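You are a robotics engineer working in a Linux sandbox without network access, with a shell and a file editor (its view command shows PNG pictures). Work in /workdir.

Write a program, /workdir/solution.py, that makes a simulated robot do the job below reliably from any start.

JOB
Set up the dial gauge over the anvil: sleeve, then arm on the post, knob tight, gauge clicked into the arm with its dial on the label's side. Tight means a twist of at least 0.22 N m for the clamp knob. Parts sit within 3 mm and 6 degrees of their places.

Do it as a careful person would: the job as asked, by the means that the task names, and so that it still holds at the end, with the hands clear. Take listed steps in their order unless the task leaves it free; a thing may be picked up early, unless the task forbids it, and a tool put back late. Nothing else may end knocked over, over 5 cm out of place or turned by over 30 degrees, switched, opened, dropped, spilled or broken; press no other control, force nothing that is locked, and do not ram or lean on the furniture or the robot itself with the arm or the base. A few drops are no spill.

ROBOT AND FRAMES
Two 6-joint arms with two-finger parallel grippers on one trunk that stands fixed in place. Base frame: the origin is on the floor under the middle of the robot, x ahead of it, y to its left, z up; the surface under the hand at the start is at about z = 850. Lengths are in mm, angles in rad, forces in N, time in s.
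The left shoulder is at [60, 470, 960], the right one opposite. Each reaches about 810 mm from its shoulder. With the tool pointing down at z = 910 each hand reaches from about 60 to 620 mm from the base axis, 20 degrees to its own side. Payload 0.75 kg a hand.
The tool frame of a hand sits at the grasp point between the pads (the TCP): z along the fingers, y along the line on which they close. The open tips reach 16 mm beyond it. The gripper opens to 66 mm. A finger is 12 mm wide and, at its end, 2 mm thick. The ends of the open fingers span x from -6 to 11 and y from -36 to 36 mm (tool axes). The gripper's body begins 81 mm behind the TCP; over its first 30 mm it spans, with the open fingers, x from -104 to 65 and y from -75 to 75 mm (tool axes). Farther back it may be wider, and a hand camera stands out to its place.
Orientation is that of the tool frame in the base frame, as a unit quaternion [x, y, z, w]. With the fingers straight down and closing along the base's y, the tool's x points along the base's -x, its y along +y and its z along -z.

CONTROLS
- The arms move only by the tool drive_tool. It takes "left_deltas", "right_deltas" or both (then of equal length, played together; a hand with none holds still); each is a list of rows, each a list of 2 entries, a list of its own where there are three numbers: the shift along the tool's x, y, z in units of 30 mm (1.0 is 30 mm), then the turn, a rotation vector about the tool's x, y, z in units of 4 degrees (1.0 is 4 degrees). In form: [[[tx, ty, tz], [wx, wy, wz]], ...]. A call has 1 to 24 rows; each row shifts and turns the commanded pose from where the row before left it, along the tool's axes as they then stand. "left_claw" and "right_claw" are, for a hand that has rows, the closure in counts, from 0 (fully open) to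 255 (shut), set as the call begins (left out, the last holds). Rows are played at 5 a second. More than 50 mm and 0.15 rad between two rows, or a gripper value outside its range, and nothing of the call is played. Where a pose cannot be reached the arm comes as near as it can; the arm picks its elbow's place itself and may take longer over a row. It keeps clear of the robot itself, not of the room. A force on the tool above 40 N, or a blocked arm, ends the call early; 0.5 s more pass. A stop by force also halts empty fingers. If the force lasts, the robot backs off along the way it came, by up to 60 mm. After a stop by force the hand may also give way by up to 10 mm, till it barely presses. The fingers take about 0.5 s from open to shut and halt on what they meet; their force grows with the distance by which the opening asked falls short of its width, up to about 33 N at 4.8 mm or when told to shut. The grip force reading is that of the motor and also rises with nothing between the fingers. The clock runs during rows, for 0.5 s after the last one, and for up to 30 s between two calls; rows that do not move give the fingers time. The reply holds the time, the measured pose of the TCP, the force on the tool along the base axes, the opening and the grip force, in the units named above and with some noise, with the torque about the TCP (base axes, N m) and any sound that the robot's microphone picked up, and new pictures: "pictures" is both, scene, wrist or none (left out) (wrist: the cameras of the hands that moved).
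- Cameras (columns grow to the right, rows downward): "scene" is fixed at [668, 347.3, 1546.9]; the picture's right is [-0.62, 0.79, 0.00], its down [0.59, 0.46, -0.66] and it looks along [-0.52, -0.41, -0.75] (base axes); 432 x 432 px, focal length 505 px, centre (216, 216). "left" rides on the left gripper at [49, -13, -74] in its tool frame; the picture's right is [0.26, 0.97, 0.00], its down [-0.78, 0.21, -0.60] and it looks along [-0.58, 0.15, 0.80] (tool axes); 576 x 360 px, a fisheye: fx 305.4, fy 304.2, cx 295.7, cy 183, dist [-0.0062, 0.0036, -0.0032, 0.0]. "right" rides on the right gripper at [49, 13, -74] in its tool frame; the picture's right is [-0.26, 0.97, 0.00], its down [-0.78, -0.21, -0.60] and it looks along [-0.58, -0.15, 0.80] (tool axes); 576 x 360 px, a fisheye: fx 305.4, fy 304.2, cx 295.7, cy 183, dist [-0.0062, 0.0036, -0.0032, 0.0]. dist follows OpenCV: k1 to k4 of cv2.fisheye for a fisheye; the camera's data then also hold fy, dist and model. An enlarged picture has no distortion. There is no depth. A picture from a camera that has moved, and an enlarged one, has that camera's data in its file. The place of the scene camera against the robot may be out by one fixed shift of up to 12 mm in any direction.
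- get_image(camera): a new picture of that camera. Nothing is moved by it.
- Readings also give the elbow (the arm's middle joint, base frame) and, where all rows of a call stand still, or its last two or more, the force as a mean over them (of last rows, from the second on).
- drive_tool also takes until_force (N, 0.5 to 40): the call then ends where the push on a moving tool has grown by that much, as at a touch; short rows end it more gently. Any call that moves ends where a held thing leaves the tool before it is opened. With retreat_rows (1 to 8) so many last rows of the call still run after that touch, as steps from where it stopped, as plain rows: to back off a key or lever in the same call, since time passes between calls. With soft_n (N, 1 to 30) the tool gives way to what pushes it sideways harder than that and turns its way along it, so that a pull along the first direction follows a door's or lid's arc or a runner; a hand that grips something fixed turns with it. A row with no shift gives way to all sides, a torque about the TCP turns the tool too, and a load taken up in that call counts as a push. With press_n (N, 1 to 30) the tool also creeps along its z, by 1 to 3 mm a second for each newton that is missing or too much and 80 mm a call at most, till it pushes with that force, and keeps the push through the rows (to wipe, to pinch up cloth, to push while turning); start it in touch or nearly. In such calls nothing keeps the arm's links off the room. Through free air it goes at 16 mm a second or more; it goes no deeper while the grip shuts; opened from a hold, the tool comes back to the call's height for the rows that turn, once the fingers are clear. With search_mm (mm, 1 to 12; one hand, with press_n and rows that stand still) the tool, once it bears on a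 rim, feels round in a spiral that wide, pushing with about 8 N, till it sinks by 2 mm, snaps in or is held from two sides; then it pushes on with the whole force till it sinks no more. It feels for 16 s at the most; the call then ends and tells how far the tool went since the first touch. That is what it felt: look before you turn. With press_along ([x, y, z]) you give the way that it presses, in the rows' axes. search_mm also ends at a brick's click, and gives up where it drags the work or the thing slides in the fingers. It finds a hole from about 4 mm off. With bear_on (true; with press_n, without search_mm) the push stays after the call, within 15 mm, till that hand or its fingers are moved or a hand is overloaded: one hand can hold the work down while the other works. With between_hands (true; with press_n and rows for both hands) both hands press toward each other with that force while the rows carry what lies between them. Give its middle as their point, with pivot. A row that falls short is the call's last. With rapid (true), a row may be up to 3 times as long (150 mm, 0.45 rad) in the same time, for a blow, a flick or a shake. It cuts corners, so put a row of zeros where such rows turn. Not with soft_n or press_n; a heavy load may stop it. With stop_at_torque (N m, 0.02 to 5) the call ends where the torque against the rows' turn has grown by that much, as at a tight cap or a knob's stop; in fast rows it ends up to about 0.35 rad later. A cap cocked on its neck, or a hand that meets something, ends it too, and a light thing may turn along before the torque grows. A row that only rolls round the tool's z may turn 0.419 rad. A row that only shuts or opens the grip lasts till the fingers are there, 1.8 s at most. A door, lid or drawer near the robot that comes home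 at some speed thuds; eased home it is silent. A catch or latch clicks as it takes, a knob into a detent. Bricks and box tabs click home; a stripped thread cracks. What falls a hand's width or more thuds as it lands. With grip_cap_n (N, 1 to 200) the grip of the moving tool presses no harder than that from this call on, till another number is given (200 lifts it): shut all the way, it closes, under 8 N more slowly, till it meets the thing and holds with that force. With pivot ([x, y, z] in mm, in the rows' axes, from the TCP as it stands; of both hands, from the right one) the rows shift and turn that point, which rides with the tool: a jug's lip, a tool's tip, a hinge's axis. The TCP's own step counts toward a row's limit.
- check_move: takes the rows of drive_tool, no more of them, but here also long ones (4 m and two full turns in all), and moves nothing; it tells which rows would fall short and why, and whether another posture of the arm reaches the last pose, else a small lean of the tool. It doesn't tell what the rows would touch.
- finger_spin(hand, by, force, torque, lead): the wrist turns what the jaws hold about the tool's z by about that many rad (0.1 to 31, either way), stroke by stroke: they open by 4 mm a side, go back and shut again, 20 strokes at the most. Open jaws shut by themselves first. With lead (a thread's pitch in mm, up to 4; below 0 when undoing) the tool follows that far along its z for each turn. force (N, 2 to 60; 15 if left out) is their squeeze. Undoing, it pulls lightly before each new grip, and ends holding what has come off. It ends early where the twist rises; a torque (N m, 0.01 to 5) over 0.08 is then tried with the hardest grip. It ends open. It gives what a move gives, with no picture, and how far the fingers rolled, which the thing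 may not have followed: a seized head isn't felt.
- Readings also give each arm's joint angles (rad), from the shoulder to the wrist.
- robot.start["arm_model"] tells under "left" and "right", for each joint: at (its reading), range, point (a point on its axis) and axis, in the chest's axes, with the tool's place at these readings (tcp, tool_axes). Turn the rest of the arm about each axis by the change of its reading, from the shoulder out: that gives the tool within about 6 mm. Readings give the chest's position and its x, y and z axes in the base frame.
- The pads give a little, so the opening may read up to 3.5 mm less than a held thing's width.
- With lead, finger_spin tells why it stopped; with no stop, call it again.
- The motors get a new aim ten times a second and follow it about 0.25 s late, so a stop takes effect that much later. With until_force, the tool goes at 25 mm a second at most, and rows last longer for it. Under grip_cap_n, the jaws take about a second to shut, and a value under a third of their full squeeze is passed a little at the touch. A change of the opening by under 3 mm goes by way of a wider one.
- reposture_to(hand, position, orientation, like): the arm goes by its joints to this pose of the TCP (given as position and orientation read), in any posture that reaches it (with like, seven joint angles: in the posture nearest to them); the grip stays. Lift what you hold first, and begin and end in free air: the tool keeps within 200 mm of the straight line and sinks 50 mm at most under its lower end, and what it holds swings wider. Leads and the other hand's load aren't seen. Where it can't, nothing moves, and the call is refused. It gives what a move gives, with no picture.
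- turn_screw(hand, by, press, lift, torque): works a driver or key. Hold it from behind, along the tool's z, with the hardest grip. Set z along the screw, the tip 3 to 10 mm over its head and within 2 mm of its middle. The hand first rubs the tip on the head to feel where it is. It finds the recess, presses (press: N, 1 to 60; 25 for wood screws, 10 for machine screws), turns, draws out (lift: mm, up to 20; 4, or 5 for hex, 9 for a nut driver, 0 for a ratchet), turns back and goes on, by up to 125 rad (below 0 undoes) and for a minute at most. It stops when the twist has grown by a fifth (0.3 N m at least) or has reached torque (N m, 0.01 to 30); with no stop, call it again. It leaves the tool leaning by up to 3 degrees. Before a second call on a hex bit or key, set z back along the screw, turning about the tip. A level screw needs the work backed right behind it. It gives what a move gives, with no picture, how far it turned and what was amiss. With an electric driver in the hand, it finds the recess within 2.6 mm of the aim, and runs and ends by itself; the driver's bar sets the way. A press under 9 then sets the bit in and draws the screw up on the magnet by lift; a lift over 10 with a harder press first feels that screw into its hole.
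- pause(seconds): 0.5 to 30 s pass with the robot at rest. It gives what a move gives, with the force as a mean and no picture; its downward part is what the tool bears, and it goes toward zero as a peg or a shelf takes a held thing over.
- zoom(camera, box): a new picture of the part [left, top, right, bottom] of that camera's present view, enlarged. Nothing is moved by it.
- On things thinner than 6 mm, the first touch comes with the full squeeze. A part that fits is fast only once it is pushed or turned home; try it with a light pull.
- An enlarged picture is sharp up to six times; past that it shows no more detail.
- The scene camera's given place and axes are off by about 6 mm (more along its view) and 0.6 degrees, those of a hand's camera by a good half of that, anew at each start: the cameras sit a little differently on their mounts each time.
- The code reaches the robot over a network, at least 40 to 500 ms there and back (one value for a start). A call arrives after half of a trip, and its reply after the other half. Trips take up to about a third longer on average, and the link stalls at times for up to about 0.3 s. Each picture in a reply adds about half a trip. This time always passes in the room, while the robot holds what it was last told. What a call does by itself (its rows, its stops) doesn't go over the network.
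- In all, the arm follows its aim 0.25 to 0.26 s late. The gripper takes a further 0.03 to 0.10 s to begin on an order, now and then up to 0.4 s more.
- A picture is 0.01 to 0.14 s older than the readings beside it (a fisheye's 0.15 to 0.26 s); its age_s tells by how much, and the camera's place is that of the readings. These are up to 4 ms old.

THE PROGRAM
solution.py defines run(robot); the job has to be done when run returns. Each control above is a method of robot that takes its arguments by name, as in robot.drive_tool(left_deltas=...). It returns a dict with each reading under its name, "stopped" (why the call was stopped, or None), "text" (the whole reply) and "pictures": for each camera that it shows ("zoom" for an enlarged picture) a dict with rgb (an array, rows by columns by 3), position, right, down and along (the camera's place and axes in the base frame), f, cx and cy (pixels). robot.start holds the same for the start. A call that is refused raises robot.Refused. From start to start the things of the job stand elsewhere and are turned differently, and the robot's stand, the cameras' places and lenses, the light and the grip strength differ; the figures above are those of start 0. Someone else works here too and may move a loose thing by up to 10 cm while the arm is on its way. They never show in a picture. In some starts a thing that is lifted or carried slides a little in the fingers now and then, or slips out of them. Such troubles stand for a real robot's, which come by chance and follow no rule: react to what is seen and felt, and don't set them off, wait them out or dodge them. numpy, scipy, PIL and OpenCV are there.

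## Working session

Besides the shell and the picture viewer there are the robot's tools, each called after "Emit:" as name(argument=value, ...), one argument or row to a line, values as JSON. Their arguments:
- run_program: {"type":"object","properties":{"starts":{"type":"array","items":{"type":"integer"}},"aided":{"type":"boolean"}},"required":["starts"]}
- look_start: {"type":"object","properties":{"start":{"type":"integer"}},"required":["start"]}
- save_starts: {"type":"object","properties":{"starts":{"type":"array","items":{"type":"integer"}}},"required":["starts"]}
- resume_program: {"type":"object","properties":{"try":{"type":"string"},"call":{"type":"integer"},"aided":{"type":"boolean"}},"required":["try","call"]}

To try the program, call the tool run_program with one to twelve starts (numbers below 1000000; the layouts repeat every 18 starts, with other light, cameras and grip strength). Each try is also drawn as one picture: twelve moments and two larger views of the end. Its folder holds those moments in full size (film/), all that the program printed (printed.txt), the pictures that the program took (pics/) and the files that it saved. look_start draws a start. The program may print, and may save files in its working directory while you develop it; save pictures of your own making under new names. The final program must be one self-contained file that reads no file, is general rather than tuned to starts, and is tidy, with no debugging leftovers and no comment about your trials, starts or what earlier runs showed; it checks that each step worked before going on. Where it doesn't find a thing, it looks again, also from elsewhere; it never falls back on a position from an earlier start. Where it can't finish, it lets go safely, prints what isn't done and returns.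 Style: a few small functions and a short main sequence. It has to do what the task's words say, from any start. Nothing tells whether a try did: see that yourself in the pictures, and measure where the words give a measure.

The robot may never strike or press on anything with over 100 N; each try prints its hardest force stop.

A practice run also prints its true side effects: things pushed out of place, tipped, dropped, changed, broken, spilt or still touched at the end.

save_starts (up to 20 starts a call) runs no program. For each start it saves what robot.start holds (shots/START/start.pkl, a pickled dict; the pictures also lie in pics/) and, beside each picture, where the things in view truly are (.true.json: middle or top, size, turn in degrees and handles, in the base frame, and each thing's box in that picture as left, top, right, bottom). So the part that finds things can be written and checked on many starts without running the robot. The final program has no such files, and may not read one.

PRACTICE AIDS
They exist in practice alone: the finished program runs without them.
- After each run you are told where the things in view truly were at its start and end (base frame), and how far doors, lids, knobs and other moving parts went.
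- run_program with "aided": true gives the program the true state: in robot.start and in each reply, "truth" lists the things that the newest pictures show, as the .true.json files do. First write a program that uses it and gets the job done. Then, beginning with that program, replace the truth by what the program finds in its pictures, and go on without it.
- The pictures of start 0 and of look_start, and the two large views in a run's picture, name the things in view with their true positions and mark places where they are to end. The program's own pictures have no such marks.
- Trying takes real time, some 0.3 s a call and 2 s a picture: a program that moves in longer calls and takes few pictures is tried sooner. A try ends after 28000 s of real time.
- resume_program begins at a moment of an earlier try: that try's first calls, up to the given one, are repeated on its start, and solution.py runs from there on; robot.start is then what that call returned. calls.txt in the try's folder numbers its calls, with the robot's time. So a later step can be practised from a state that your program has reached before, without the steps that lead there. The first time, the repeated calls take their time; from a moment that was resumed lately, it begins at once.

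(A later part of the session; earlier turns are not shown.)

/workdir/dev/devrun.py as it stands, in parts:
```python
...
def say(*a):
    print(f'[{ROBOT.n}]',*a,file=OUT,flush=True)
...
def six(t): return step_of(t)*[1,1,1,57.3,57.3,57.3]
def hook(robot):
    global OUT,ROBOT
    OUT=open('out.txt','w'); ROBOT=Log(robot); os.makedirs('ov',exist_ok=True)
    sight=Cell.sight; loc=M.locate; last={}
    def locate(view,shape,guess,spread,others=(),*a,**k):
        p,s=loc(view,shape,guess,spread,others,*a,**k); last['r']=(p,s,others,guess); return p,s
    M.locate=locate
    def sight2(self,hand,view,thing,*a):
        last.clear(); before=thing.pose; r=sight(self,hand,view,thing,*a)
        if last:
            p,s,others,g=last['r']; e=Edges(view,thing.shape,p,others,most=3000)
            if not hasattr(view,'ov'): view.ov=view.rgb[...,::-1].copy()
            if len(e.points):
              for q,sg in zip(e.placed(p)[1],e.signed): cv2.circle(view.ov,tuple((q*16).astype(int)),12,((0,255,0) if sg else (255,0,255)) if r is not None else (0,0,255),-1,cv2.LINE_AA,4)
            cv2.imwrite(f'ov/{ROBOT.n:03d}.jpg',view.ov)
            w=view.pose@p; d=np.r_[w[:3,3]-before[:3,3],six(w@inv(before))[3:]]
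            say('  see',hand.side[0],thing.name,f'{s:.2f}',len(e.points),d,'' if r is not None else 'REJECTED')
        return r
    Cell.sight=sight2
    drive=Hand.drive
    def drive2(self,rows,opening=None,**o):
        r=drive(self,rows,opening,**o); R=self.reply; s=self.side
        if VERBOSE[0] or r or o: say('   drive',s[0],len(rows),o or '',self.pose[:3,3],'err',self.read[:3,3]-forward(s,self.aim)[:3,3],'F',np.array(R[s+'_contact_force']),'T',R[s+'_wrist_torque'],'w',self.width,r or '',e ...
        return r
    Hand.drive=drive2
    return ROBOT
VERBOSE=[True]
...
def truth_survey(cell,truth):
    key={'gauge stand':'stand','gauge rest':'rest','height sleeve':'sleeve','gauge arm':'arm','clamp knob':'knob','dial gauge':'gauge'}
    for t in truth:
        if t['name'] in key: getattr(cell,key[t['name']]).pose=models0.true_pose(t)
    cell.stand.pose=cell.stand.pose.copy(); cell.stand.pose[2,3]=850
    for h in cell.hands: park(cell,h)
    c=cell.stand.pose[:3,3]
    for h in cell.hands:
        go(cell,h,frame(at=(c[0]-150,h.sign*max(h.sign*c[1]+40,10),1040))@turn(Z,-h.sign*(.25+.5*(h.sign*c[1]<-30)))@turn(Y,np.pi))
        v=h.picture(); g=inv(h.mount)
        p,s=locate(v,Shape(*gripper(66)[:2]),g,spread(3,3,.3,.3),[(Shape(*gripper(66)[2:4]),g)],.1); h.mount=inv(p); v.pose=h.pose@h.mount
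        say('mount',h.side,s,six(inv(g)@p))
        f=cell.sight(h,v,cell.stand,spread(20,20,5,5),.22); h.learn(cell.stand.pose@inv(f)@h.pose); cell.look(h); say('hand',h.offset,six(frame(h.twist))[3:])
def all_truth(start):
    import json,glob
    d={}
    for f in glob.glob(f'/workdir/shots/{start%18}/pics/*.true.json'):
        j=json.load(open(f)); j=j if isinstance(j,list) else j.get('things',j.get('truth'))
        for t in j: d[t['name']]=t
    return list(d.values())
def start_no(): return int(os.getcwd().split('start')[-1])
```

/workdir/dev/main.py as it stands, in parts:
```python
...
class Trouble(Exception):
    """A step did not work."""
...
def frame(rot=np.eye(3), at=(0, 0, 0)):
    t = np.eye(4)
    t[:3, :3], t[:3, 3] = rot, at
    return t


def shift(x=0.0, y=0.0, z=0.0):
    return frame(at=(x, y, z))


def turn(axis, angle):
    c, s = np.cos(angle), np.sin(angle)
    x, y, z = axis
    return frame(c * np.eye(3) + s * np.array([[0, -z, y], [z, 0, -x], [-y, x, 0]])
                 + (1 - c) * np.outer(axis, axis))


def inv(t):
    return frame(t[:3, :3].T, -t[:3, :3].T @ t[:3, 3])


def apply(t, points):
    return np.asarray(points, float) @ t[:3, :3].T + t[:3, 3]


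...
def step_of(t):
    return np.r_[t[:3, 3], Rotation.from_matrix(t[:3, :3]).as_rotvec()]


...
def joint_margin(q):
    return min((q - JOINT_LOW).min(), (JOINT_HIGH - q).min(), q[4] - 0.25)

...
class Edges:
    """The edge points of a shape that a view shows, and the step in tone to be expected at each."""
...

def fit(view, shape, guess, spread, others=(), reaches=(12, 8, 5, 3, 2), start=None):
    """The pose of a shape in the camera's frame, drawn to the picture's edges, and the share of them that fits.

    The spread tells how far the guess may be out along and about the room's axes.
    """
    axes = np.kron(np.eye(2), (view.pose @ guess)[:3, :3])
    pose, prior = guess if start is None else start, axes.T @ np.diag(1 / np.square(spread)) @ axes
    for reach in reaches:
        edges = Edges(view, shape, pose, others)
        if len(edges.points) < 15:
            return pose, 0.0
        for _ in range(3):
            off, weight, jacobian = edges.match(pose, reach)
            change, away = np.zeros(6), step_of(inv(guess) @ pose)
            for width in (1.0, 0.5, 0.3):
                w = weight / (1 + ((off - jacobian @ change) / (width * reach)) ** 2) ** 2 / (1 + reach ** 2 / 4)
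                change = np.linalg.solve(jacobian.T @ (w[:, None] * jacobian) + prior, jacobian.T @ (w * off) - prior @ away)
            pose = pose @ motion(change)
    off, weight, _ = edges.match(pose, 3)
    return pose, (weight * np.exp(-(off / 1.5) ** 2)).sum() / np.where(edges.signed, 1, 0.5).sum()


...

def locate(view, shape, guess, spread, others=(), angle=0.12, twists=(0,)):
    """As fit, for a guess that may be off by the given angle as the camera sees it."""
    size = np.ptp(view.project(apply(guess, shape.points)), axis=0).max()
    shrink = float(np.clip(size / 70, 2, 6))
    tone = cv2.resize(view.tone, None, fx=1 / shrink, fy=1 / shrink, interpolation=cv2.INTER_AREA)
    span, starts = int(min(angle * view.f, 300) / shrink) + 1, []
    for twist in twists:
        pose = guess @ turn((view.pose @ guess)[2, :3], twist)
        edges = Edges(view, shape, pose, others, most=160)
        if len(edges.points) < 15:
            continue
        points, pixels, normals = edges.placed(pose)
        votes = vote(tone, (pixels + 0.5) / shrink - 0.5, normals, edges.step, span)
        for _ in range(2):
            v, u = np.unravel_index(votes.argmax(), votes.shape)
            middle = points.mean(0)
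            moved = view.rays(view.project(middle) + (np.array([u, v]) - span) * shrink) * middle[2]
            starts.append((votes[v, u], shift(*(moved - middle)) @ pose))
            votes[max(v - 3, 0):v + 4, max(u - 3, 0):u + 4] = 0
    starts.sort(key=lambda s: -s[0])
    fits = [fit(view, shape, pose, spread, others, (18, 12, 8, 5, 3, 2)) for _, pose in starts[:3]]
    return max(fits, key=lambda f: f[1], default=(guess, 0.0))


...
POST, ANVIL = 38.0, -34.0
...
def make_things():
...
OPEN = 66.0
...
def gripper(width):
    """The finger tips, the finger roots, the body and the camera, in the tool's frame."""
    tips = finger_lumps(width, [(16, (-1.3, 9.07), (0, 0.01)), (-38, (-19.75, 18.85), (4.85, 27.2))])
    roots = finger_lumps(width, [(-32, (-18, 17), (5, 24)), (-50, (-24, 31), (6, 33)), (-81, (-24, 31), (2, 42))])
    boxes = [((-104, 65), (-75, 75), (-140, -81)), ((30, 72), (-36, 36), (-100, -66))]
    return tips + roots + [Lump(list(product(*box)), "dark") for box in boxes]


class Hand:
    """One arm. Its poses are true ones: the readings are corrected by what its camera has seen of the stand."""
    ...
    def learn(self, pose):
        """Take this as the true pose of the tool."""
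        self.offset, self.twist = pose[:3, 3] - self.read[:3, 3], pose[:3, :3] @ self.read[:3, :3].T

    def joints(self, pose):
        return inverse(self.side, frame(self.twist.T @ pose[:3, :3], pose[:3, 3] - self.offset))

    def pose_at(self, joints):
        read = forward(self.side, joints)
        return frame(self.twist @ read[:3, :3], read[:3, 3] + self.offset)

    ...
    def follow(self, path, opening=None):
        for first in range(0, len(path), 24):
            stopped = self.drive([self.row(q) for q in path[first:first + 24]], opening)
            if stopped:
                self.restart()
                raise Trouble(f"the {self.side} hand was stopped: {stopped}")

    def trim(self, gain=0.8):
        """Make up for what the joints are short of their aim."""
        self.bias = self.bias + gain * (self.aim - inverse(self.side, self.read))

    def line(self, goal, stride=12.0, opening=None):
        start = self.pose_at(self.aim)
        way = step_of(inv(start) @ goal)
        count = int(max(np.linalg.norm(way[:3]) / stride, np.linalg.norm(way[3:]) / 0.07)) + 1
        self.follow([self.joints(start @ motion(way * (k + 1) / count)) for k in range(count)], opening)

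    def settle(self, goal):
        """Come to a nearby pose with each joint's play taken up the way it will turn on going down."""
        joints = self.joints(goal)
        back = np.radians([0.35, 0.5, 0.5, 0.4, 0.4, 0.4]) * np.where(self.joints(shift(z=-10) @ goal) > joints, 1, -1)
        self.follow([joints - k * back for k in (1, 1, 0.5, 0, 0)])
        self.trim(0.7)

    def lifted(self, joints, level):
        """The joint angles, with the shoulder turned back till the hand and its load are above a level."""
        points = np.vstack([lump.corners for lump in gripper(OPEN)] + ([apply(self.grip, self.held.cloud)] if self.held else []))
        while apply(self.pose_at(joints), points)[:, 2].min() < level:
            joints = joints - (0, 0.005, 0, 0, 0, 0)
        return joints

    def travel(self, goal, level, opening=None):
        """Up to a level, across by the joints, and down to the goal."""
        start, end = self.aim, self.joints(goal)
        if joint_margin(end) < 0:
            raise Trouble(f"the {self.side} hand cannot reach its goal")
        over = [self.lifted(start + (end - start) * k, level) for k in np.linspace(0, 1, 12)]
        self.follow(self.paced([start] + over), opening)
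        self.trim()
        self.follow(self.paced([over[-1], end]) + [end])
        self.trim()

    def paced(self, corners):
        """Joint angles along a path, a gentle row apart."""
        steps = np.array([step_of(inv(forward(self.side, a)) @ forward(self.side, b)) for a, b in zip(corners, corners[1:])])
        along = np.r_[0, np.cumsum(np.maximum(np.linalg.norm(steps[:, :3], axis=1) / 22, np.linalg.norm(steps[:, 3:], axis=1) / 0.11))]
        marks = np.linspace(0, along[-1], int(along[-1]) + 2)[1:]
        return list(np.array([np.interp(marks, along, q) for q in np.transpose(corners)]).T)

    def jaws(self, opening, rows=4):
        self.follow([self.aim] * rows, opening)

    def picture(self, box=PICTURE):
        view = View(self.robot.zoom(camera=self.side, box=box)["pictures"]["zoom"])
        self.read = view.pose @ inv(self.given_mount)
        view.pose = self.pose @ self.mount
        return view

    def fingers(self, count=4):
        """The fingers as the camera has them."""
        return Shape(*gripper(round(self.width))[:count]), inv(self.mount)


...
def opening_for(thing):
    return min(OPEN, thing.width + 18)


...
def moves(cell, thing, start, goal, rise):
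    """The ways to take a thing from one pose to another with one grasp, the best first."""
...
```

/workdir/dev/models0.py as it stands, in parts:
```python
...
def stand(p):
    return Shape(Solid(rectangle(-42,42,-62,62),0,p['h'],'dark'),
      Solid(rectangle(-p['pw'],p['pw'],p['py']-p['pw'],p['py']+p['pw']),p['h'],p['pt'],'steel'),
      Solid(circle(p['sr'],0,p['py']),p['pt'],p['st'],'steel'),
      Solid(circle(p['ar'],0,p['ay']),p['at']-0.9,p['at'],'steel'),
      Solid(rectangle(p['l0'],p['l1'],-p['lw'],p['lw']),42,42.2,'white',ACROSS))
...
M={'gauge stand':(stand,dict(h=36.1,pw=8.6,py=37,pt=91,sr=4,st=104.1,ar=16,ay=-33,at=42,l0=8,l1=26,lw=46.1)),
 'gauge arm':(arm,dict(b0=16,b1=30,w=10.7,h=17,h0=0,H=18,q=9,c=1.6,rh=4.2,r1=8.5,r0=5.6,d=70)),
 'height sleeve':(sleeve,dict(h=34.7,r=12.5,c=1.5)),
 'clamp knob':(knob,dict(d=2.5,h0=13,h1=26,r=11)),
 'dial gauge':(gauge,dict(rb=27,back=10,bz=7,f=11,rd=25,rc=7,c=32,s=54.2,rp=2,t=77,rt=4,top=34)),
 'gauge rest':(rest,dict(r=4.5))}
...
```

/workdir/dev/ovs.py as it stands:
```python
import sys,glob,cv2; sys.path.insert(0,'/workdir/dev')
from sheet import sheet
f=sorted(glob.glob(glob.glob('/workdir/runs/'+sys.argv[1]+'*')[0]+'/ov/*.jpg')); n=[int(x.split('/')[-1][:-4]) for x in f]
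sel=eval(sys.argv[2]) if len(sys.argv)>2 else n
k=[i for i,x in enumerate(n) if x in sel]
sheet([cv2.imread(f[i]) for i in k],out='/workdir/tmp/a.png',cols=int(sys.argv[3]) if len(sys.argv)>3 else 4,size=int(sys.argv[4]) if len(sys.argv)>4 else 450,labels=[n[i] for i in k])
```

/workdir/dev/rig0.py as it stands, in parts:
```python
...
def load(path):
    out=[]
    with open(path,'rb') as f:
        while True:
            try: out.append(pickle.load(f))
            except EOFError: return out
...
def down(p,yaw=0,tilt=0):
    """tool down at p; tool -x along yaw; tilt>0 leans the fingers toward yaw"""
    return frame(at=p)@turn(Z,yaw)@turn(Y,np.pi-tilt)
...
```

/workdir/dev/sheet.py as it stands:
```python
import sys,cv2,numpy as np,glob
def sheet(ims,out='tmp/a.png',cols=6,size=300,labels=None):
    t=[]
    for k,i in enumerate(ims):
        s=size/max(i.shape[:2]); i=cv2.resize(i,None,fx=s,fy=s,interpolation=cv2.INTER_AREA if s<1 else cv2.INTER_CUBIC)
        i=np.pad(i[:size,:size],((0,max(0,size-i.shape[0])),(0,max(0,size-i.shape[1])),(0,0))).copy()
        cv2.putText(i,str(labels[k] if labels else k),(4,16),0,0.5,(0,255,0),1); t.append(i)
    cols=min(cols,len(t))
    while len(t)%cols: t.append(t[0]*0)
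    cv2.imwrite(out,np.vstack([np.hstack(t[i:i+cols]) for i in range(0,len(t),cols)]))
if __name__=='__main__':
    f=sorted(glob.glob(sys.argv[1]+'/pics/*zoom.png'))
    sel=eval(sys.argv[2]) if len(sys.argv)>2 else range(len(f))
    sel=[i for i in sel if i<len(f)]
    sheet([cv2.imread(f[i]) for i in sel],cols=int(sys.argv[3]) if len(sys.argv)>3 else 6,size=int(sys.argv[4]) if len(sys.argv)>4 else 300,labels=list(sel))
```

View /workdir/tmp/a.png

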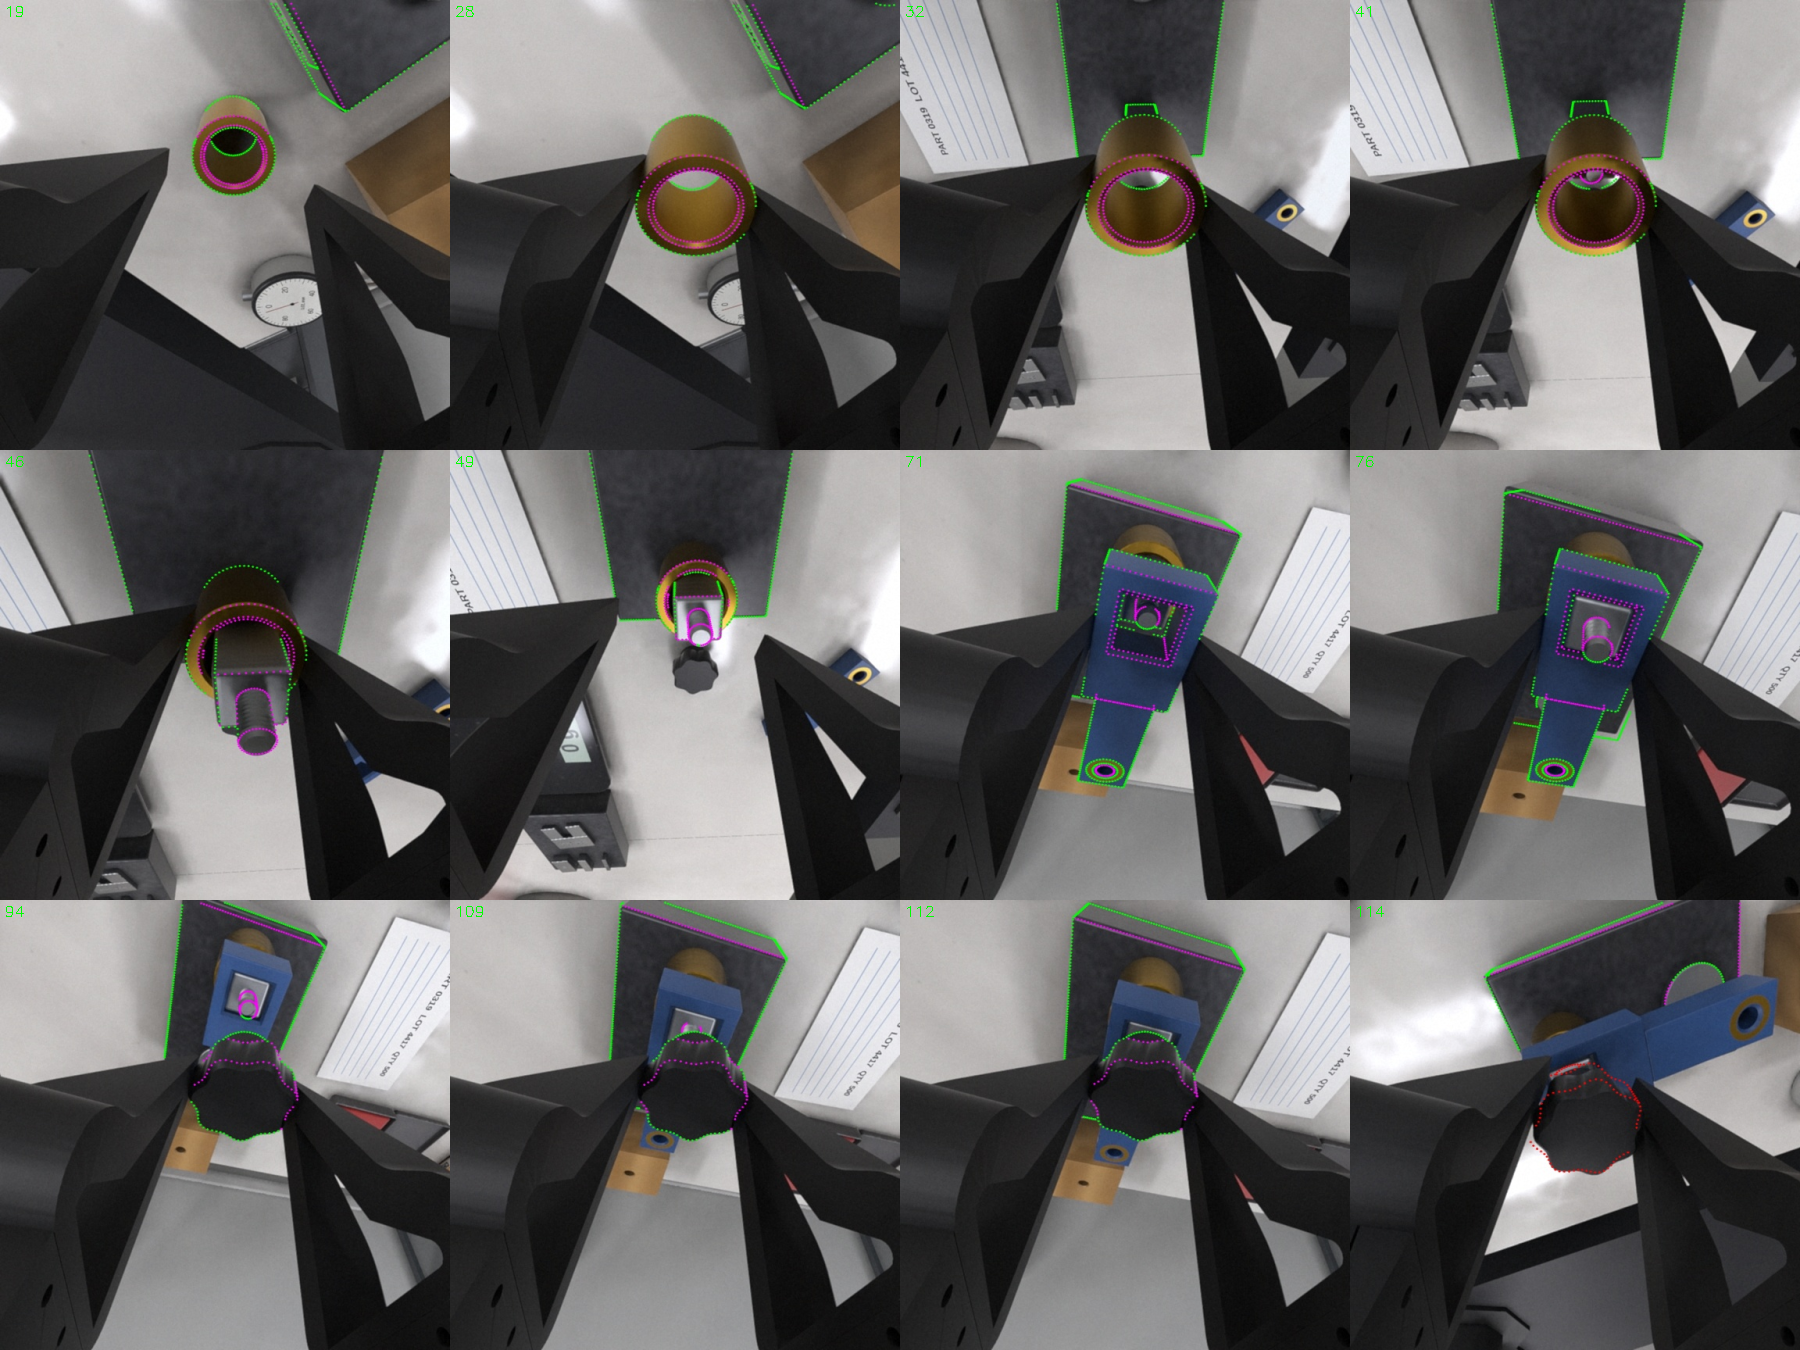

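```bash
cd /workdir; python3 - <<'E'
s=open('/workdir/src/c_vis.py').read()
a=s.index('def fit(view'); b=s.index('    for reach in reaches:')
s=s[:a]+'''def fit(view, shape, guess, prior, others=(), reaches=(12, 8, 5, 3, 2)):
    """The pose of a shape in the camera's frame, drawn to the picture's edges, and the share of them that fits."""
    pose = guess
'''+s[b:]
s=s.replace("def locate(view, shape, guess, spread,","def locate(view, shape, guess, prior,").replace("fit(view, shape, pose, spread, others,","fit(view, shape, pose, prior, others,")
s=s.replace('''    starts.sort(key=lambda s: -s[0])
    fits = [fit(view, shape, pose, prior, others, (18, 12, 8, 5, 3, 2)) for _, pose in starts[:3]]
''','''    starts.sort(key=lambda s: -s[0])
    fits = [fit(view, shape, pose, prior, others, (18, 12, 8, 5, 3, 2)) for _, pose in starts[:3]]
''')
s=s.replace('''def fit(view''','''def doubt(pose, across, up, tilt, yaw, pivot=None):
    """The prior for a pose that may be out by so many mm and degrees, along and about the room's axes at a pivot."""
    axes = np.kron(np.eye(2), pose[:3, :3])
    if pivot is not None:
        axes[:3, 3:] = np.cross(pose[:3, :3].T, pivot - pose[:3, 3]).T
    return axes.T @ np.diag(1 / np.r_[across, across, up, np.radians([tilt, tilt, yaw])] ** 2) @ axes


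def fit(view''')
open('/workdir/src/c_vis.py','w').write(s)
E
cat > src/f_look.py <<'E'


# ---------------------------------------------------------------- looking

FITS = 0.4


class Cell:
    """The two hands and what is known of the bench."""

    def __init__(self, robot):
        self.hands = [Hand(robot, side) for side in ("left", "right")]
        self.things = make_things()
        self.stand, self.rest, self.sleeve, self.arm, self.knob, self.gauge = self.things
        self.clutter = np.zeros((0, 3))

    def others(self, thing):
        return [t for t in self.things if t is not thing and t.pose is not None]

    def obstacles(self, thing):
        return np.vstack([apply(t.pose, t.cloud) for t in self.others(thing)])

    def level(self, thing=None):
        """A height at which the hand passes over everything."""
        return self.obstacles(thing)[:, 2].max() + 22

    def sight(self, hand, view, thing, prior, angle=None):
        """Where a view shows a thing that is about where it was thought to be, or None."""
        view.pose = hand.pose @ hand.mount
        guess = inv(view.pose) @ thing.pose
        hiders = [(t.shape, inv(view.pose) @ t.pose) for t in self.others(thing)] + [hand.fingers()]
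        if len(Edges(view, thing.shape, guess, hiders).points) < 50:
            return None
        if angle:
            pose, score = locate(view, thing.shape, guess, prior, hiders, angle)
        else:
            pose, score = fit(view, thing.shape, guess, prior, hiders)
        return view.pose @ pose if score > FITS else None

    def look(self, hand):
        """A new picture, with the held thing's place in the hand brought up to date."""
        view = hand.picture()
        if hand.held:
            hand.held.pose = hand.pose @ hand.grip
            found = self.sight(hand, view, hand.held, doubt(hand.held.pose, 3, 3, 4, 3), 0.1)
            if found is None:
                raise Trouble(f"the {hand.held.name} is not seen in the {hand.side} hand")
            hand.held.pose, hand.grip = found, inv(hand.pose) @ found
        return view

    def bearings(self, hand, view, thing, near=False):
        """Correct the hand's pose by a thing whose pose is known. True if the view shows it."""
        spread = (1.5, 1.5, 0.3, 0.3) if near else (5, 5, 2, 2)
        found = self.sight(hand, view, thing, doubt(thing.pose, *spread, hand.pose[:3, 3]), None if near else 0.1)
        if found is not None:
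            hand.learn(thing.pose @ inv(found) @ hand.pose)
        return found is not None

    def track(self, hand, view, thing):
        """Correct the pose of a thing. True if the view shows it."""
        found = self.sight(hand, view, thing, doubt(thing.pose, 8, 3, 1.5, 5), 0.12)
        if found is not None:
            thing.pose = found
        return found is not None
E
python3 - <<'E'
s=open('/workdir/src/e_hand.py').read()
s=s.replace('''self.twist = pose[:3, 3] - self.read[:3, 3], pose[:3, :3] @ self.read[:3, :3].T
''','''self.twist = pose[:3, 3] - self.read[:3, 3], pose[:3, :3] @ self.read[:3, :3].T
        if self.held:
            self.held.pose = pose @ self.grip
''')
a=s.index('    def settle'); b=s.index('    def lifted')
s=s[:a]+'''    def settle(self, goal, within=0.8, tries=5):
        """Come to a nearby pose with each joint's play taken up the way it will turn on going down."""
        if np.linalg.norm(step_of(inv(self.pose_at(self.aim)) @ goal) * (1, 1, 1, 150, 150, 150)) > 6:
            self.line(goal)
        joints = self.joints(goal)
        back = np.radians([0.45, 0.6, 0.6, 0.5, 0.5, 0.5]) * np.where(self.joints(shift(z=-10) @ goal) > joints, 1, -1)
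        for _ in range(tries):
            self.follow([joints - k * back for k in (1, 1, 0.6, 0.3, 0, 0)])
            if np.linalg.norm((self.pose - goal)[:3, 3] * (1, 1, 0.3)) < within:
                break
            self.trim(0.7)

'''+s[b:]
s=s.replace('''        self.follow(self.paced([start] + over), opening)
''','''        self.follow(self.paced([start] + over) + [over[-1]], opening)
''')
open('/workdir/src/e_hand.py','w').write(s)
E
cat >> src/g_plan.py <<'E'


def vantage(cell, hand, thing, tool):
    """A pose back from the given one, and turned like it, from which the hand's camera sees most of a thing."""
    def shown(pose):
        lumps = [apply(pose, lump.corners) for lump in gripper(OPEN)] + ([apply(pose @ hand.grip, hand.held.cloud)] if hand.held else [])
        if joint_margin(hand.joints(pose)) < 0.03 or np.vstack(lumps)[:, 2].min() < cell.level(hand.held) - 8:
            return -1.0
        points = apply(inv(pose @ hand.mount) @ thing.pose, thing.cloud)
        u, v = (points[:, :2] / np.maximum(points[:, 2:], 1)).T
        return np.mean((np.abs(u) < 0.6) & (v > -0.6) & (v < -0.15)) - np.linalg.norm((pose - tool)[:3, 3]) / 600
    steps = (-60, -30, 0, 30, 60)
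    return max((shift(x, y, z) @ tool for x in steps for y in steps for z in (20, 50, 80)), key=shown)
E
cat > src/h_steps.py <<'E'


# ---------------------------------------------------------------- handling

HOVER = 45.0


def park(cell, hand):
    home = frame(at=(230, 380 * hand.sign, 1080)) @ turn(Y, np.pi)
    if np.linalg.norm(hand.pose[:3, 3] - home[:3, 3]) > 40:
        hand.travel(home, cell.level())


def go(cell, hand, goal, opening=None):
    """Take a hand to a pose, with the other one out of its way."""
    for other in cell.hands:
        if other is not hand:
            park(cell, other)
    hand.travel(goal, cell.level(hand.held), opening)


def pick(cell, thing, move):
    hand = move.hand
    go(cell, hand, shift(z=HOVER) @ thing.pose @ inv(move.grip), opening_for(thing))
    for _ in range(2):
        if not cell.track(hand, cell.look(hand), thing):
            raise Trouble(f"the {thing.name} is not where it was")
        tool = thing.pose @ inv(move.grip)
        hand.settle(shift(z=24) @ tool, 1.5, 3)
    hand.line(tool, 6)
    hand.jaws(0)
    if not -5 < hand.width - thing.width < 3:
        raise Trouble(f"the fingers missed the {thing.name}")
    hand.held, hand.grip = thing, inv(hand.pose) @ thing.pose
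    hand.line(shift(z=HOVER) @ tool, 8)
    cell.look(hand)


def miss(pose, goal):
    """How far a pose is to the side of a goal, and by what angle it is turned from it."""
    return np.linalg.norm((pose - goal)[:2, 3]), np.linalg.norm(step_of(inv(goal) @ pose)[3:])


def line_up(cell, hand, base, goal):
    """Bring the held thing to a pose over another, by sight."""
    for _ in range(4):
        hand.settle(goal @ inv(hand.grip))
        if not cell.bearings(hand, cell.look(hand), base, near=True):
            raise Trouble(f"the {base.name} is not seen")
        aside, angle = miss(hand.held.pose, goal)
        if aside < 0.9 and angle < 0.025:
            break


def release(cell, hand):
    thing = hand.held
    thing.pose = hand.pose @ hand.grip
    hand.jaws(opening_for(thing))
    hand.held = None
    hand.line(shift(z=HOVER) @ hand.pose, 8)
E
python3 - <<'E'
s=open('/workdir/dev/devrun.py').read()
s=s.replace('''    M.locate=locate
''','''    M.locate=locate; fit0=M.fit
    def fit(view,shape,guess,spread,others=(),*a,**k):
        p,s=fit0(view,shape,guess,spread,others,*a,**k); last['r']=(p,s,others,guess); return p,s
    M.fit=fit
''')
s=s.replace("w=view.pose@p; d=np.r_[w[:3,3]-before[:3,3],six(w@inv(before))[3:]]","w=view.pose@p; c=hand.pose[:3,3]; d=np.r_[apply(w@inv(before),c)-c,six(w@inv(before))[3:]]")
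s=s.replace("g,spread(3,3,.3,.3),","g,doubt(h.pose,3,3,.3,.3),").replace("spread(20,20,5,5),.22); h.learn(cell.stand.pose@inv(f)@h.pose); cell.look(h);","doubt(cell.stand.pose,5,5,5,5,h.pose[:3,3])/9,.22); h.learn(cell.stand.pose@inv(f)@h.pose); cell.bearings(h,v,cell.stand);")
s+='''
def save(cell,name,**extra):
    d={'n':ROBOT.n,'things':{t.name:{k:v for k,v in vars(t).items() if k in('pose','done')} for t in cell.things},'extra':extra,'clutter':cell.clutter,
       'hands':[{k:(v.name if k=='held' and v else v) for k,v in vars(h).items() if k not in('robot','reply')} for h in cell.hands]}
    pickle.dump(d,open(f'ck_{name}.pkl','wb')); say('checkpoint',name)
def restore(robot,run,name):
    import glob
    folder=glob.glob(f'/workdir/runs/{run}*')[0]; d=pickle.load(open(f'{folder}/ck_{name}.pkl','rb'))
    class R: start=pickle.load(open(f'/workdir/shots/0/start.pkl','rb'))
    cell=Cell(R); by={t.name:t for t in cell.things}; ROBOT.n=d['n']; cell.clutter=d['clutter']
    for n,v in d['things'].items(): vars(by[n]).update(v)
    for h,v in zip(cell.hands,d['hands']): vars(h).update(v); h.held=by.get(v['held']); h.robot=robot
    return cell,d['extra']
'''
open('/workdir/dev/devrun.py','w').write(s)
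E
cat > solution.py <<'E'
import sys; sys.path.insert(0,'/workdir/dev')
import devrun
from devrun import *
def run(robot):
    robot=hook(robot); cell=Cell(robot); VERBOSE[0]=False
    truth_survey(cell,all_truth(start_no()))
    S=cell.stand.pose
    for thing,base,goal,mouth in [(cell.sleeve,cell.stand,S@shift(0,POST,39),52),(cell.arm,cell.stand,S@shift(0,POST,74)@turn(Z,-np.pi/2),17),(cell.knob,cell.arm,S@shift(0,POST,92),13)]:
        ms=moves(cell,thing,thing.pose,goal,mouth+20); say(thing.name,len(ms),[(float(round(m.merit,1)),m.hand.side) for m in ms[:5]])
        m=ms[0]; h=m.hand; pick(cell,thing,m)
        go(cell,h,vantage(cell,h,cell.stand,shift(z=mouth)@m.goal@inv(h.grip))); v=cell.look(h); cell.bearings(h,v,cell.stand)
        if base is not cell.stand: cell.track(h,v,base); say('arm',six(inv(S)@base.pose))
        h.line(shift(z=mouth+22)@m.goal@inv(h.grip)); cell.bearings(h,cell.look(h),base,near=True)
        line_up(cell,h,base,shift(z=mouth+4)@m.goal); say('lined',six(inv(m.goal)@thing.pose))
        if thing is cell.knob: break
        for z in (mouth-8,-2):
            h.line(shift(z=z)@m.goal@inv(h.grip),4); say('at',z,six(inv(m.goal)@h.pose@h.grip))
        release(cell,h); v=cell.look(h); cell.bearings(h,v,cell.stand,near=True); cell.track(h,v,thing); say('after',six(inv(m.goal)@thing.pose)); thing.pose=m.goal
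    VERBOSE[0]=True
    for z in (mouth-3,mouth-6,mouth-9):
        h.line(shift(z=z)@m.goal@inv(h.grip),2); say('at',z,six(inv(m.goal)@h.pose@h.grip))
    cell.bearings(h,cell.look(h),base,near=True); say('seen',six(inv(m.goal)@thing.pose),'tool',h.pose[:3,2]*100,np.degrees(h.aim))
    h.jaws(0,1); save(cell,'knob',goal=m.goal)
E
cat src/[a-z]_*.py > dev/main.py
```

```text
(no output)
```

Emit:
run_program(
  starts=[9],
  aided=true,
)

```text
start 9: the program crashed; ended at 59 s after 29 calls; force stops 0; side effects: none; picture: runs/012_start9/film.png
truly, at the start (base frame, mm): height sleeve middle [310.0, 141.0, 867.0], turned -173.0 degrees; gauge arm middle [450.0, 275.0, 859.0], turned 109.0 degrees; clamp knob middle [322.0, 68.0, 863.0], turned -80.0 degrees; dial gauge middle [365.0, -13.0, 860.0], turned -91.0 degrees; gauge rest middle [440.0, -70.0, 876.0], turned -90.0 degrees; gauge stand middle [455.0, 65.0, 902.0], turned -90.0 degrees; parts scale tare button middle [564.0, 195.0, 869.0], slid to -0.0 (shut 0.0, open 2.0); lot card middle [585.0, 85.0, 851.0], turned -86.0 degrees; ink pad middle [650.0, -50.0, 858.0], turned -90.0 degrees; gap gauge middle [600.0, 398.0, 882.0], turned -82.0 degrees; parts scale middle [650.0, 250.0, 859.0], turned -90.0 degrees
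truly, at the end (base frame, mm): height sleeve middle [307.0, 148.0, 867.0], turned -171.0 degrees; gauge arm middle [450.0, 275.0, 859.0], turned 109.0 degrees; clamp knob middle [322.0, 68.0, 863.0], turned -80.0 degrees; dial gauge middle [365.0, -13.0, 860.0], turned -91.0 degrees; gauge stand middle [455.0, 65.0, 902.0], turned -90.0 degrees; gauge rest middle [440.0, -70.0, 876.0], turned -90.0 degrees; parts scale tare button middle [564.0, 195.0, 869.0], slid to -0.0 (shut 0.0, open 2.0); lot card middle [585.0, 85.0, 851.0], turned -86.0 degrees; parts scale middle [650.0, 250.0, 859.0], turned -90.0 degrees; ink pad middle [650.0, -50.0, 858.0], turned -90.0 degrees; gap gauge middle [600.0, 398.0, 882.0], turned -82.0 degrees; granite surface plate middle [600.0, 430.0, 865.0], turned -90.0 degrees
truly, parts that move: parts scale tare button slides from 0 (shut) to 2 (open) mm: -0 at the start, -0 to -0 on the way, -0 at the end
Traceback (most recent call last):
  File "solution.py", line 11, in run
    go(cell,h,vantage(cell,h,cell.stand,shift(z=mouth)@m.goal@inv(h.grip))); v=cell.look(h); cell.bearings(h,v,cell.stand)
    ~~^^^^^^^^^^^^^^^^^^^^^^^^^^^^^^^^^^^^^^^^^^^^^^^^^^^^^^^^^^^^^^^^^^^^^
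  File "/workdir/dev/main.py", line 693, in go
    hand.travel(goal, cell.level(hand.held), opening)
    ~~~~~~~~~~~^^^^^^^^^^^^^^^^^^^^^^^^^^^^^^^^^^^^^^
  File "/workdir/dev/main.py", line 530, in travel
    self.follow(self.paced([start] + over) + [over[-1]], opening)
    ~~~~~~~~~~~^^^^^^^^^^^^^^^^^^^^^^^^^^^^^^^^^^^^^^^^^^^^^^^^^^
  File "/workdir/dev/main.py", line 493, in follow
    raise Trouble(f"the {self.side} hand was stopped: {stopped}")
main.Trouble: the left hand was stopped: stopped in row 1 (left hand): the held thing left the tool; the commanded pose is now the measured one
```

```bash
cd /workdir; cut -c1-200 runs/012*/out.txt
```

```text
[7] mount left 0.9113653740583251 [-2.9 -3.2  0.3  0.1  0.1 -0.3]
[7]   see l stand 0.80 777 [-0.3 -0.3 -0.4 -1.3  0.1 -1.6] 
[7]   see l stand 0.80 781 [ 0.0  0.2 -0.0 -0.0  0.0 -0.0] 
[7] hand [0.2 0.1 0.5] [ 1.4 -0.1  1.6]
[12] mount right 0.9428217017169488 [ 7.9  0.8 -2.0 -0.1 -0.0  0.0]
[12]   see r stand 0.84 804 [ 1.3 -1.9  3.3  0.1  1.8 -1.0] 
[12]   see r stand 0.84 810 [ 0.0 -0.1 -0.1  0.0 -0.0  0.0] 
[12] hand [-1.3  2.0 -3.2] [-0.1 -1.8  1.0]
[12] sleeve 7 [(0.0, 'left'), (-2.5, 'left'), (-2.5, 'left'), (-4.5, 'left'), (-4.5, 'left')]
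[18]   see l sleeve 0.81 269 [-0.9 -1.5 -1.2  0.3  0.0 -0.1] 
[23]   see l sleeve 0.80 266 [-0.1 -0.2  0.4  0.1 -0.5 -0.3] 
[28]   see l sleeve 0.41 71 [-0.8  6.5 -1.9  1.3 -3.3 -0.0] 
[29]    drive l 24  [305.5 139.6 925.5] err [-69.2  49.9 -81.4] F [-1.5  2.5  0.6] T [-0.07, -0.07, 0.01] w 0.0 stopped in row 1 (left hand): the held thing left the tool; the commanded pose is now th
```

```bash
cd /workdir; tail -7 runs/012*/calls.txt | cut -c1-250; python3 - <<'E'
import sys; sys.path.insert(0,'/workdir/dev')
from rig0 import *
L=load('runs/012_start9/log.pkl')
for n,k,r in L[-5:]:
    if n=='drive_tool': print(len(k['left_deltas']),k.get('left_claw'),[l for l in r['text'].split('\n') if not l.startswith(('right','chest','truth','left_el','left_jo','left_or'))])
    else: print(n,r['text'][:200])
E
python3 dev/ovs.py 012 '[18,23,28]' 3 450
```

```text
23 49.8 s zoom
24 52.0 s drive_tool
25 53.8 s drive_tool
26 55.5 s drive_tool
27 57.4 s drive_tool
28 57.7 s zoom
29 59.0 s drive_tool
5 None ['t: 53.8', 'left_position: [306.2, 139.4, 876.3]', 'left_contact_force: [0.8, -1.0, 2.3]', 'left_wrist_torque: [0.05, -0.02, 0.05]', 'left_width: 52.1', 'left_grasp_force: 0.1', "left joints allow a turn about the tool's z of: [0.873, -5.061]"]
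4 255 ['t: 55.5', 'left_position: [306.1, 139.3, 876.1]', 'left_contact_force: [1.0, -1.8, 4.4]', 'left_mean force: [1.37, -0.35, 4.39]', 'left_wrist_torque: [-0.05, 0.13, 0.0]', 'left_width: 33.2', 'left_grasp_force: 33.1', "left joints allow a turn about the tool's z of: [0.873, -5.061]"]
6 None ['t: 57.4', 'left_position: [305.2, 139.7, 921.5]', 'left_contact_force: [0.0, -0.4, -4.2]', 'left_wrist_torque: [-0.06, -0.07, -0.03]', 'left_width: 0.0', 'left_grasp_force: 25.8', "left joints allow a turn about the tool's z of: [0.873, -5.061]"]
zoom 1.18 times; it has an f, cx and cy of its own
24 None ['t: 59.0', 'left_position: [305.3, 139.5, 925.0]', 'left_contact_force: [-1.5, 2.5, 0.6]', 'left_wrist_torque: [-0.07, -0.07, 0.01]', 'left_width: 0.0', 'left_grasp_force: 25.3', "left joints allow a turn about the tool's z of: [0.873, -5.061]", 'stopped in row 1 (left hand): the held thing left the tool; the commanded pose is now the measured one']
```

View /workdir/tmp/a.png

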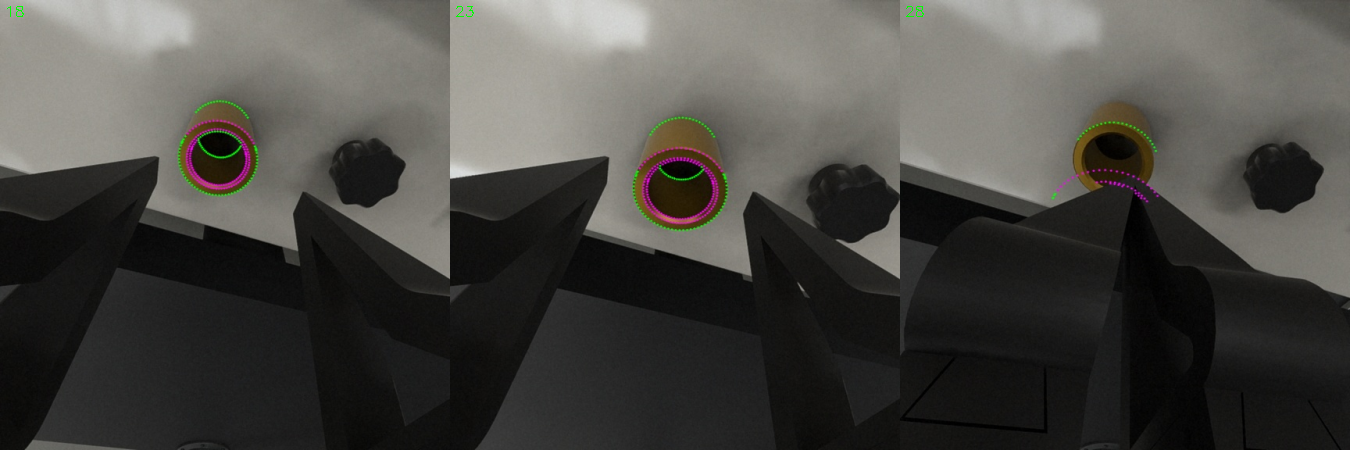

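Emit:
run_program(
  starts=[5],
  aided=true,
)

```text
start 5: the program ran to its end; ended at 194 s after 97 calls; force stops 0; side effects: gauge knob is still touched; picture: runs/013_start5/film.png
truly, at the start (base frame, mm): height sleeve middle [363.0, 151.0, 867.0], turned 100.0 degrees; gauge arm middle [303.0, 33.0, 859.0], turned -72.0 degrees; clamp knob middle [421.0, 159.0, 863.0], turned 174.0 degrees; dial gauge middle [242.0, -93.0, 860.0], turned 98.0 degrees; gauge rest middle [390.0, -120.0, 876.0], turned -90.0 degrees; gauge stand middle [405.0, 15.0, 902.0], turned -90.0 degrees; parts scale tare button middle [514.0, 145.0, 869.0], slid to -0.0 (shut 0.0, open 2.0); lot card middle [535.0, 35.0, 851.0], turned -86.0 degrees; gap gauge middle [550.0, 348.0, 882.0], turned -82.0 degrees; parts scale middle [600.0, 200.0, 859.0], turned -90.0 degrees; granite surface plate middle [550.0, 380.0, 865.0], turned -90.0 degrees; ink pad middle [600.0, -100.0, 858.0], turned -90.0 degrees; gauge block middle [547.0, 420.0, 884.0], turned -87.0 degrees; gauge block middle [574.0, 420.0, 884.0], turned -84.0 degrees; short shim middle [645.0, 364.0, 851.0], turned -93.0 degrees
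truly, at the end (base frame, mm): height sleeve middle [405.0, 53.0, 907.0], turned 0.0 degrees; gauge arm middle [405.0, 19.0, 938.0], turned -91.0 degrees; clamp knob middle [405.0, 52.0, 968.0], turned 73.0 degrees; dial gauge middle [242.0, -93.0, 860.0], turned 98.0 degrees; gauge stand middle [405.0, 15.0, 902.0], turned -90.0 degrees; parts scale tare button middle [514.0, 145.0, 869.0], slid to -0.0 (shut 0.0, open 2.0); lot card middle [535.0, 35.0, 851.0], turned -86.0 degrees; gauge rest middle [390.0, -120.0, 876.0], turned -90.0 degrees; ink pad middle [600.0, -100.0, 858.0], turned -90.0 degrees; parts scale middle [600.0, 200.0, 859.0], turned -90.0 degrees; sponge middle [700.0, 30.0, 866.0]; gap gauge middle [550.0, 348.0, 882.0], turned -82.0 degrees; granite surface plate middle [550.0, 380.0, 865.0], turned -90.0 degrees; gauge block middle [520.0, 420.0, 884.0], turned -90.0 degrees; gauge block middle [547.0, 420.0, 884.0], turned -87.0 degrees; short shim middle [645.0, 364.0, 851.0], turned -93.0 degrees
truly, parts that move: parts scale tare button slides from 0 (shut) to 2 (open) mm: -0 at the start, -0 to -0 on the way, -0 at the end
```

```bash
cd /workdir; cut -c1-200 runs/013*/out.txt
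```

```text
[7] mount left 0.8939054685384357 [-0.2 -1.6 -4.9  0.1 -0.0  0.0]
[7]   see l stand 0.80 766 [-3.0 -7.9 -0.0 -1.7 -3.0 -3.3] 
[7]   see l stand 0.79 766 [-0.0  0.1 -0.1 -0.0 -0.0 -0.0] 
[7] hand [2.6 8.0 0.2] [1.7 3.0 3.3]
[12] mount right 0.8790298754678009 [-6.2  0.6  8.3  0.1 -0.1 -0.1]
[12]   see r stand 0.80 831 [ 7.4  1.0 -2.2 -3.6 -3.1  2.0] 
[12]   see r stand 0.80 831 [-0.0  0.0 -0.1 -0.0 -0.0 -0.0] 
[12] hand [-7.2 -1.0  2.7] [ 3.6  3.1 -2.0]
[12] sleeve 7 [(0.0, 'left'), (-2.5, 'left'), (-2.5, 'left'), (-4.5, 'left'), (-4.5, 'left')]
[18]   see l sleeve 0.85 269 [ 1.7  0.8 -0.4  1.2  0.0 -0.1] 
[22]   see l sleeve 0.75 266 [-0.4 -0.8  0.0  0.2 -0.2 -0.1] 
[27]   see l sleeve 0.68 243 [-0.8  0.3 -0.2  0.1 -0.4 -0.0] 
[31]   see l sleeve 0.68 242 [ 0.0 -0.1  0.1  0.2 -0.1 -0.0] 
[31]   see l stand 0.84 199 [-1.1 -1.9  0.7  1.2 -0.4  0.6] 
[33]   see l sleeve 0.68 242 [-0.0 -0.0 -0.0  0.0  0.2 -0.0] 
[33]   see l stand 0.66 206 [ 1.3  1.7  0.5  0.1  0.1 -0.4] 
[37]   see l sleeve 0.74 242 [-0.0 -0.0  0.1 -0.1 -0.1 -0.0] 
[37]   see l stand 0.74 162 [-0.3  0.1 -0.1 -0.0 -0.0 -0.2] 
[37] lined [-0.1 -0.7 57.3 -0.2 -0.1  0.1]
[38] at 44 [ 0.1 -0.1 49.0 -0.4 -0.6  0.1]
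[39] at -2 [-0.1  0.2  0.2 -0.0 -0.3  0.1]
[42]   see l stand 0.74 249 [ 0.5 -0.2  0.4  0.1  0.1 -0.2] 
[42]   see l sleeve 0.86 111 [ 0.4  0.2 -0.8  0.3  0.5  0.1] 
[42] after [-0.3  0.8 -0.6  0.3  0.2  0.2]
[42] arm 9 [(-7.3, 'left'), (-9.6, 'left'), (-11.5, 'left'), (-14.3, 'left'), (-14.6, 'left')]
[46]   see l arm 0.79 510 [-0.6 -0.5 -0.5 -1.1  0.2 -0.8] 
[50]   see l arm 0.78 506 [ 0.3  0.3  0.2 -0.1 -0.1 -0.0] 
[55]   see l arm 0.75 469 [-0.2 -0.3  0.0 -0.1  0.0 -0.5] 
[58]   see l arm 0.72 468 [-0.0 -0.0  0.0  0.1  0.2 -0.0] 
[58]   see l stand 0.78 266 [-0.2  0.4 -0.7 -0.5  0.4  0.7] 
[60]   see l arm 0.73 468 [-0.0 -0.0 -0.0  0.0 -0.0  0.0] 
[60]   see l stand 0.67 246 [ 0.6 -2.4 -0.0 -0.2 -0.0 -0.2] 
[65]   see l arm 0.74 464 [0.0 0.1 0.1 0.1 0.2 0.0] 
[65]   see l stand 0.57 273 [-0.1 -0.6  0.1 -0.0  0.0 -0.2] 
[65] lined [-0.8 -0.2 21.5 -0.1  0.0 -0.0]
[66] at 9 [-0.4 -0.5 17.7  0.3 -0.5 -0.0]
[67] at -2 [-1.7  0.4 15.7  0.8 -0.8  0.0]
[70]   see l stand 0.63 393 [-0.1  0.6 -0.2  0.2  0.0  0.1] 
[70]   see l arm 0.37 484 [ 1.1  8.6 -8.6  0.7  0.2 -2.4] REJECTED
[70] after [-1.7  0.4 15.7  0.8 -0.8  0.0]
[70] knob 7 [(-3.6, 'left'), (-6.9, 'left'), (-7.7, 'left'), (-9.3, 'left'), (-9.7, 'left')]
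[73]   see l knob 0.81 110 [  2.9   4.7  -0.9   0.1   0.4 -13.1] 
[77]   see l knob 0.80 116 [-0.1 -0.5  0.3  0.4  0.1 -0.6] 
[82]   see l knob 0.85 96 [-0.8  0.0  0.4  0.2 -0.4 -0.2] 
[86]   see l knob 0.84 96 [-0.0 -0.0 -0.0  0.1 -0.1 -0.1] 
[86]   see l stand 0.64 353 [-0.3  2.2  1.3 -0.4  0.2  0.2] 
[86]   see l arm 0.55 345 [ 0.8  1.6  2.6 -0.0  0.4 -3.3] 
[86] arm [  1.7  36.2  76.2  -0.3   0.3 -93.3]
[88]   see l knob 0.83 100 [-0.0 -0.0  0.1 -0.2 -0.1  0.1] 
[88]   see l arm 0.48 209 [ 0.4  1.1  2.8  0.0 -0.0  0.1] 
[92]   see l knob 0.79 100 [ 0.0 -0.0 -0.0  0.1  0.0 -0.1] 
[92]   see l arm 0.50 190 [-0.5 -0.8  1.8 -0.0  0.0  0.0] 
[92] lined [ 0.8 -0.2 17.2  0.1  0.2 -0.1]
[93]    drive l 3  [405.6  53.2 981.9] err [ 0.0 -0.5  2.7] F [ 12.2 -14.5   3.7] T [0.1, 0.02, -0.08] w 32.1  
[93] at 10 [-0.5 -0.3 12.7  0.0  0.2  0.0]
[94]    drive l 2  [405.6  53.0 978.5] err [ 0.0 -0.7  2.3] F [ 11.2 -14.3   3.1] T [0.1, 0.02, -0.09] w 32.1  
[94] at 7 [-0.7 -0.4  9.3  0.0  0.2  0.0]
[95]    drive l 2  [405.7  52.9 975.2] err [ 0.1 -0.8  2.0] F [ 12.2 -13.8   2.1] T [0.12, 0.01, -0.08] w 32.1  
[95] at 4 [-0.7 -0.5  6.0  0.0  0.2  0.0]
[96]   see l knob 0.73 100 [-0.0  0.0 -0.0 -0.0 -0.1 -0.0] 
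[96]   see l arm 0.53 160 [-0.4 -0.3  1.0 -0.1  0.0  0.3] 
[96] seen [-0.1 -0.8  5.3  0.0  0.1 -0.4] tool [  -0.6    0.3 -100.0] [ -51.4   40.1   44.5    1.2   93.1 -109.0]
[97]    drive l 1  [405.9  53.3 974.6] err [-0.1 -0.8  2.3] F [ 10.9 -12.7   3.7] T [0.12, 0.02, -0.05] w 32.1  
[97] checkpoint knob
```

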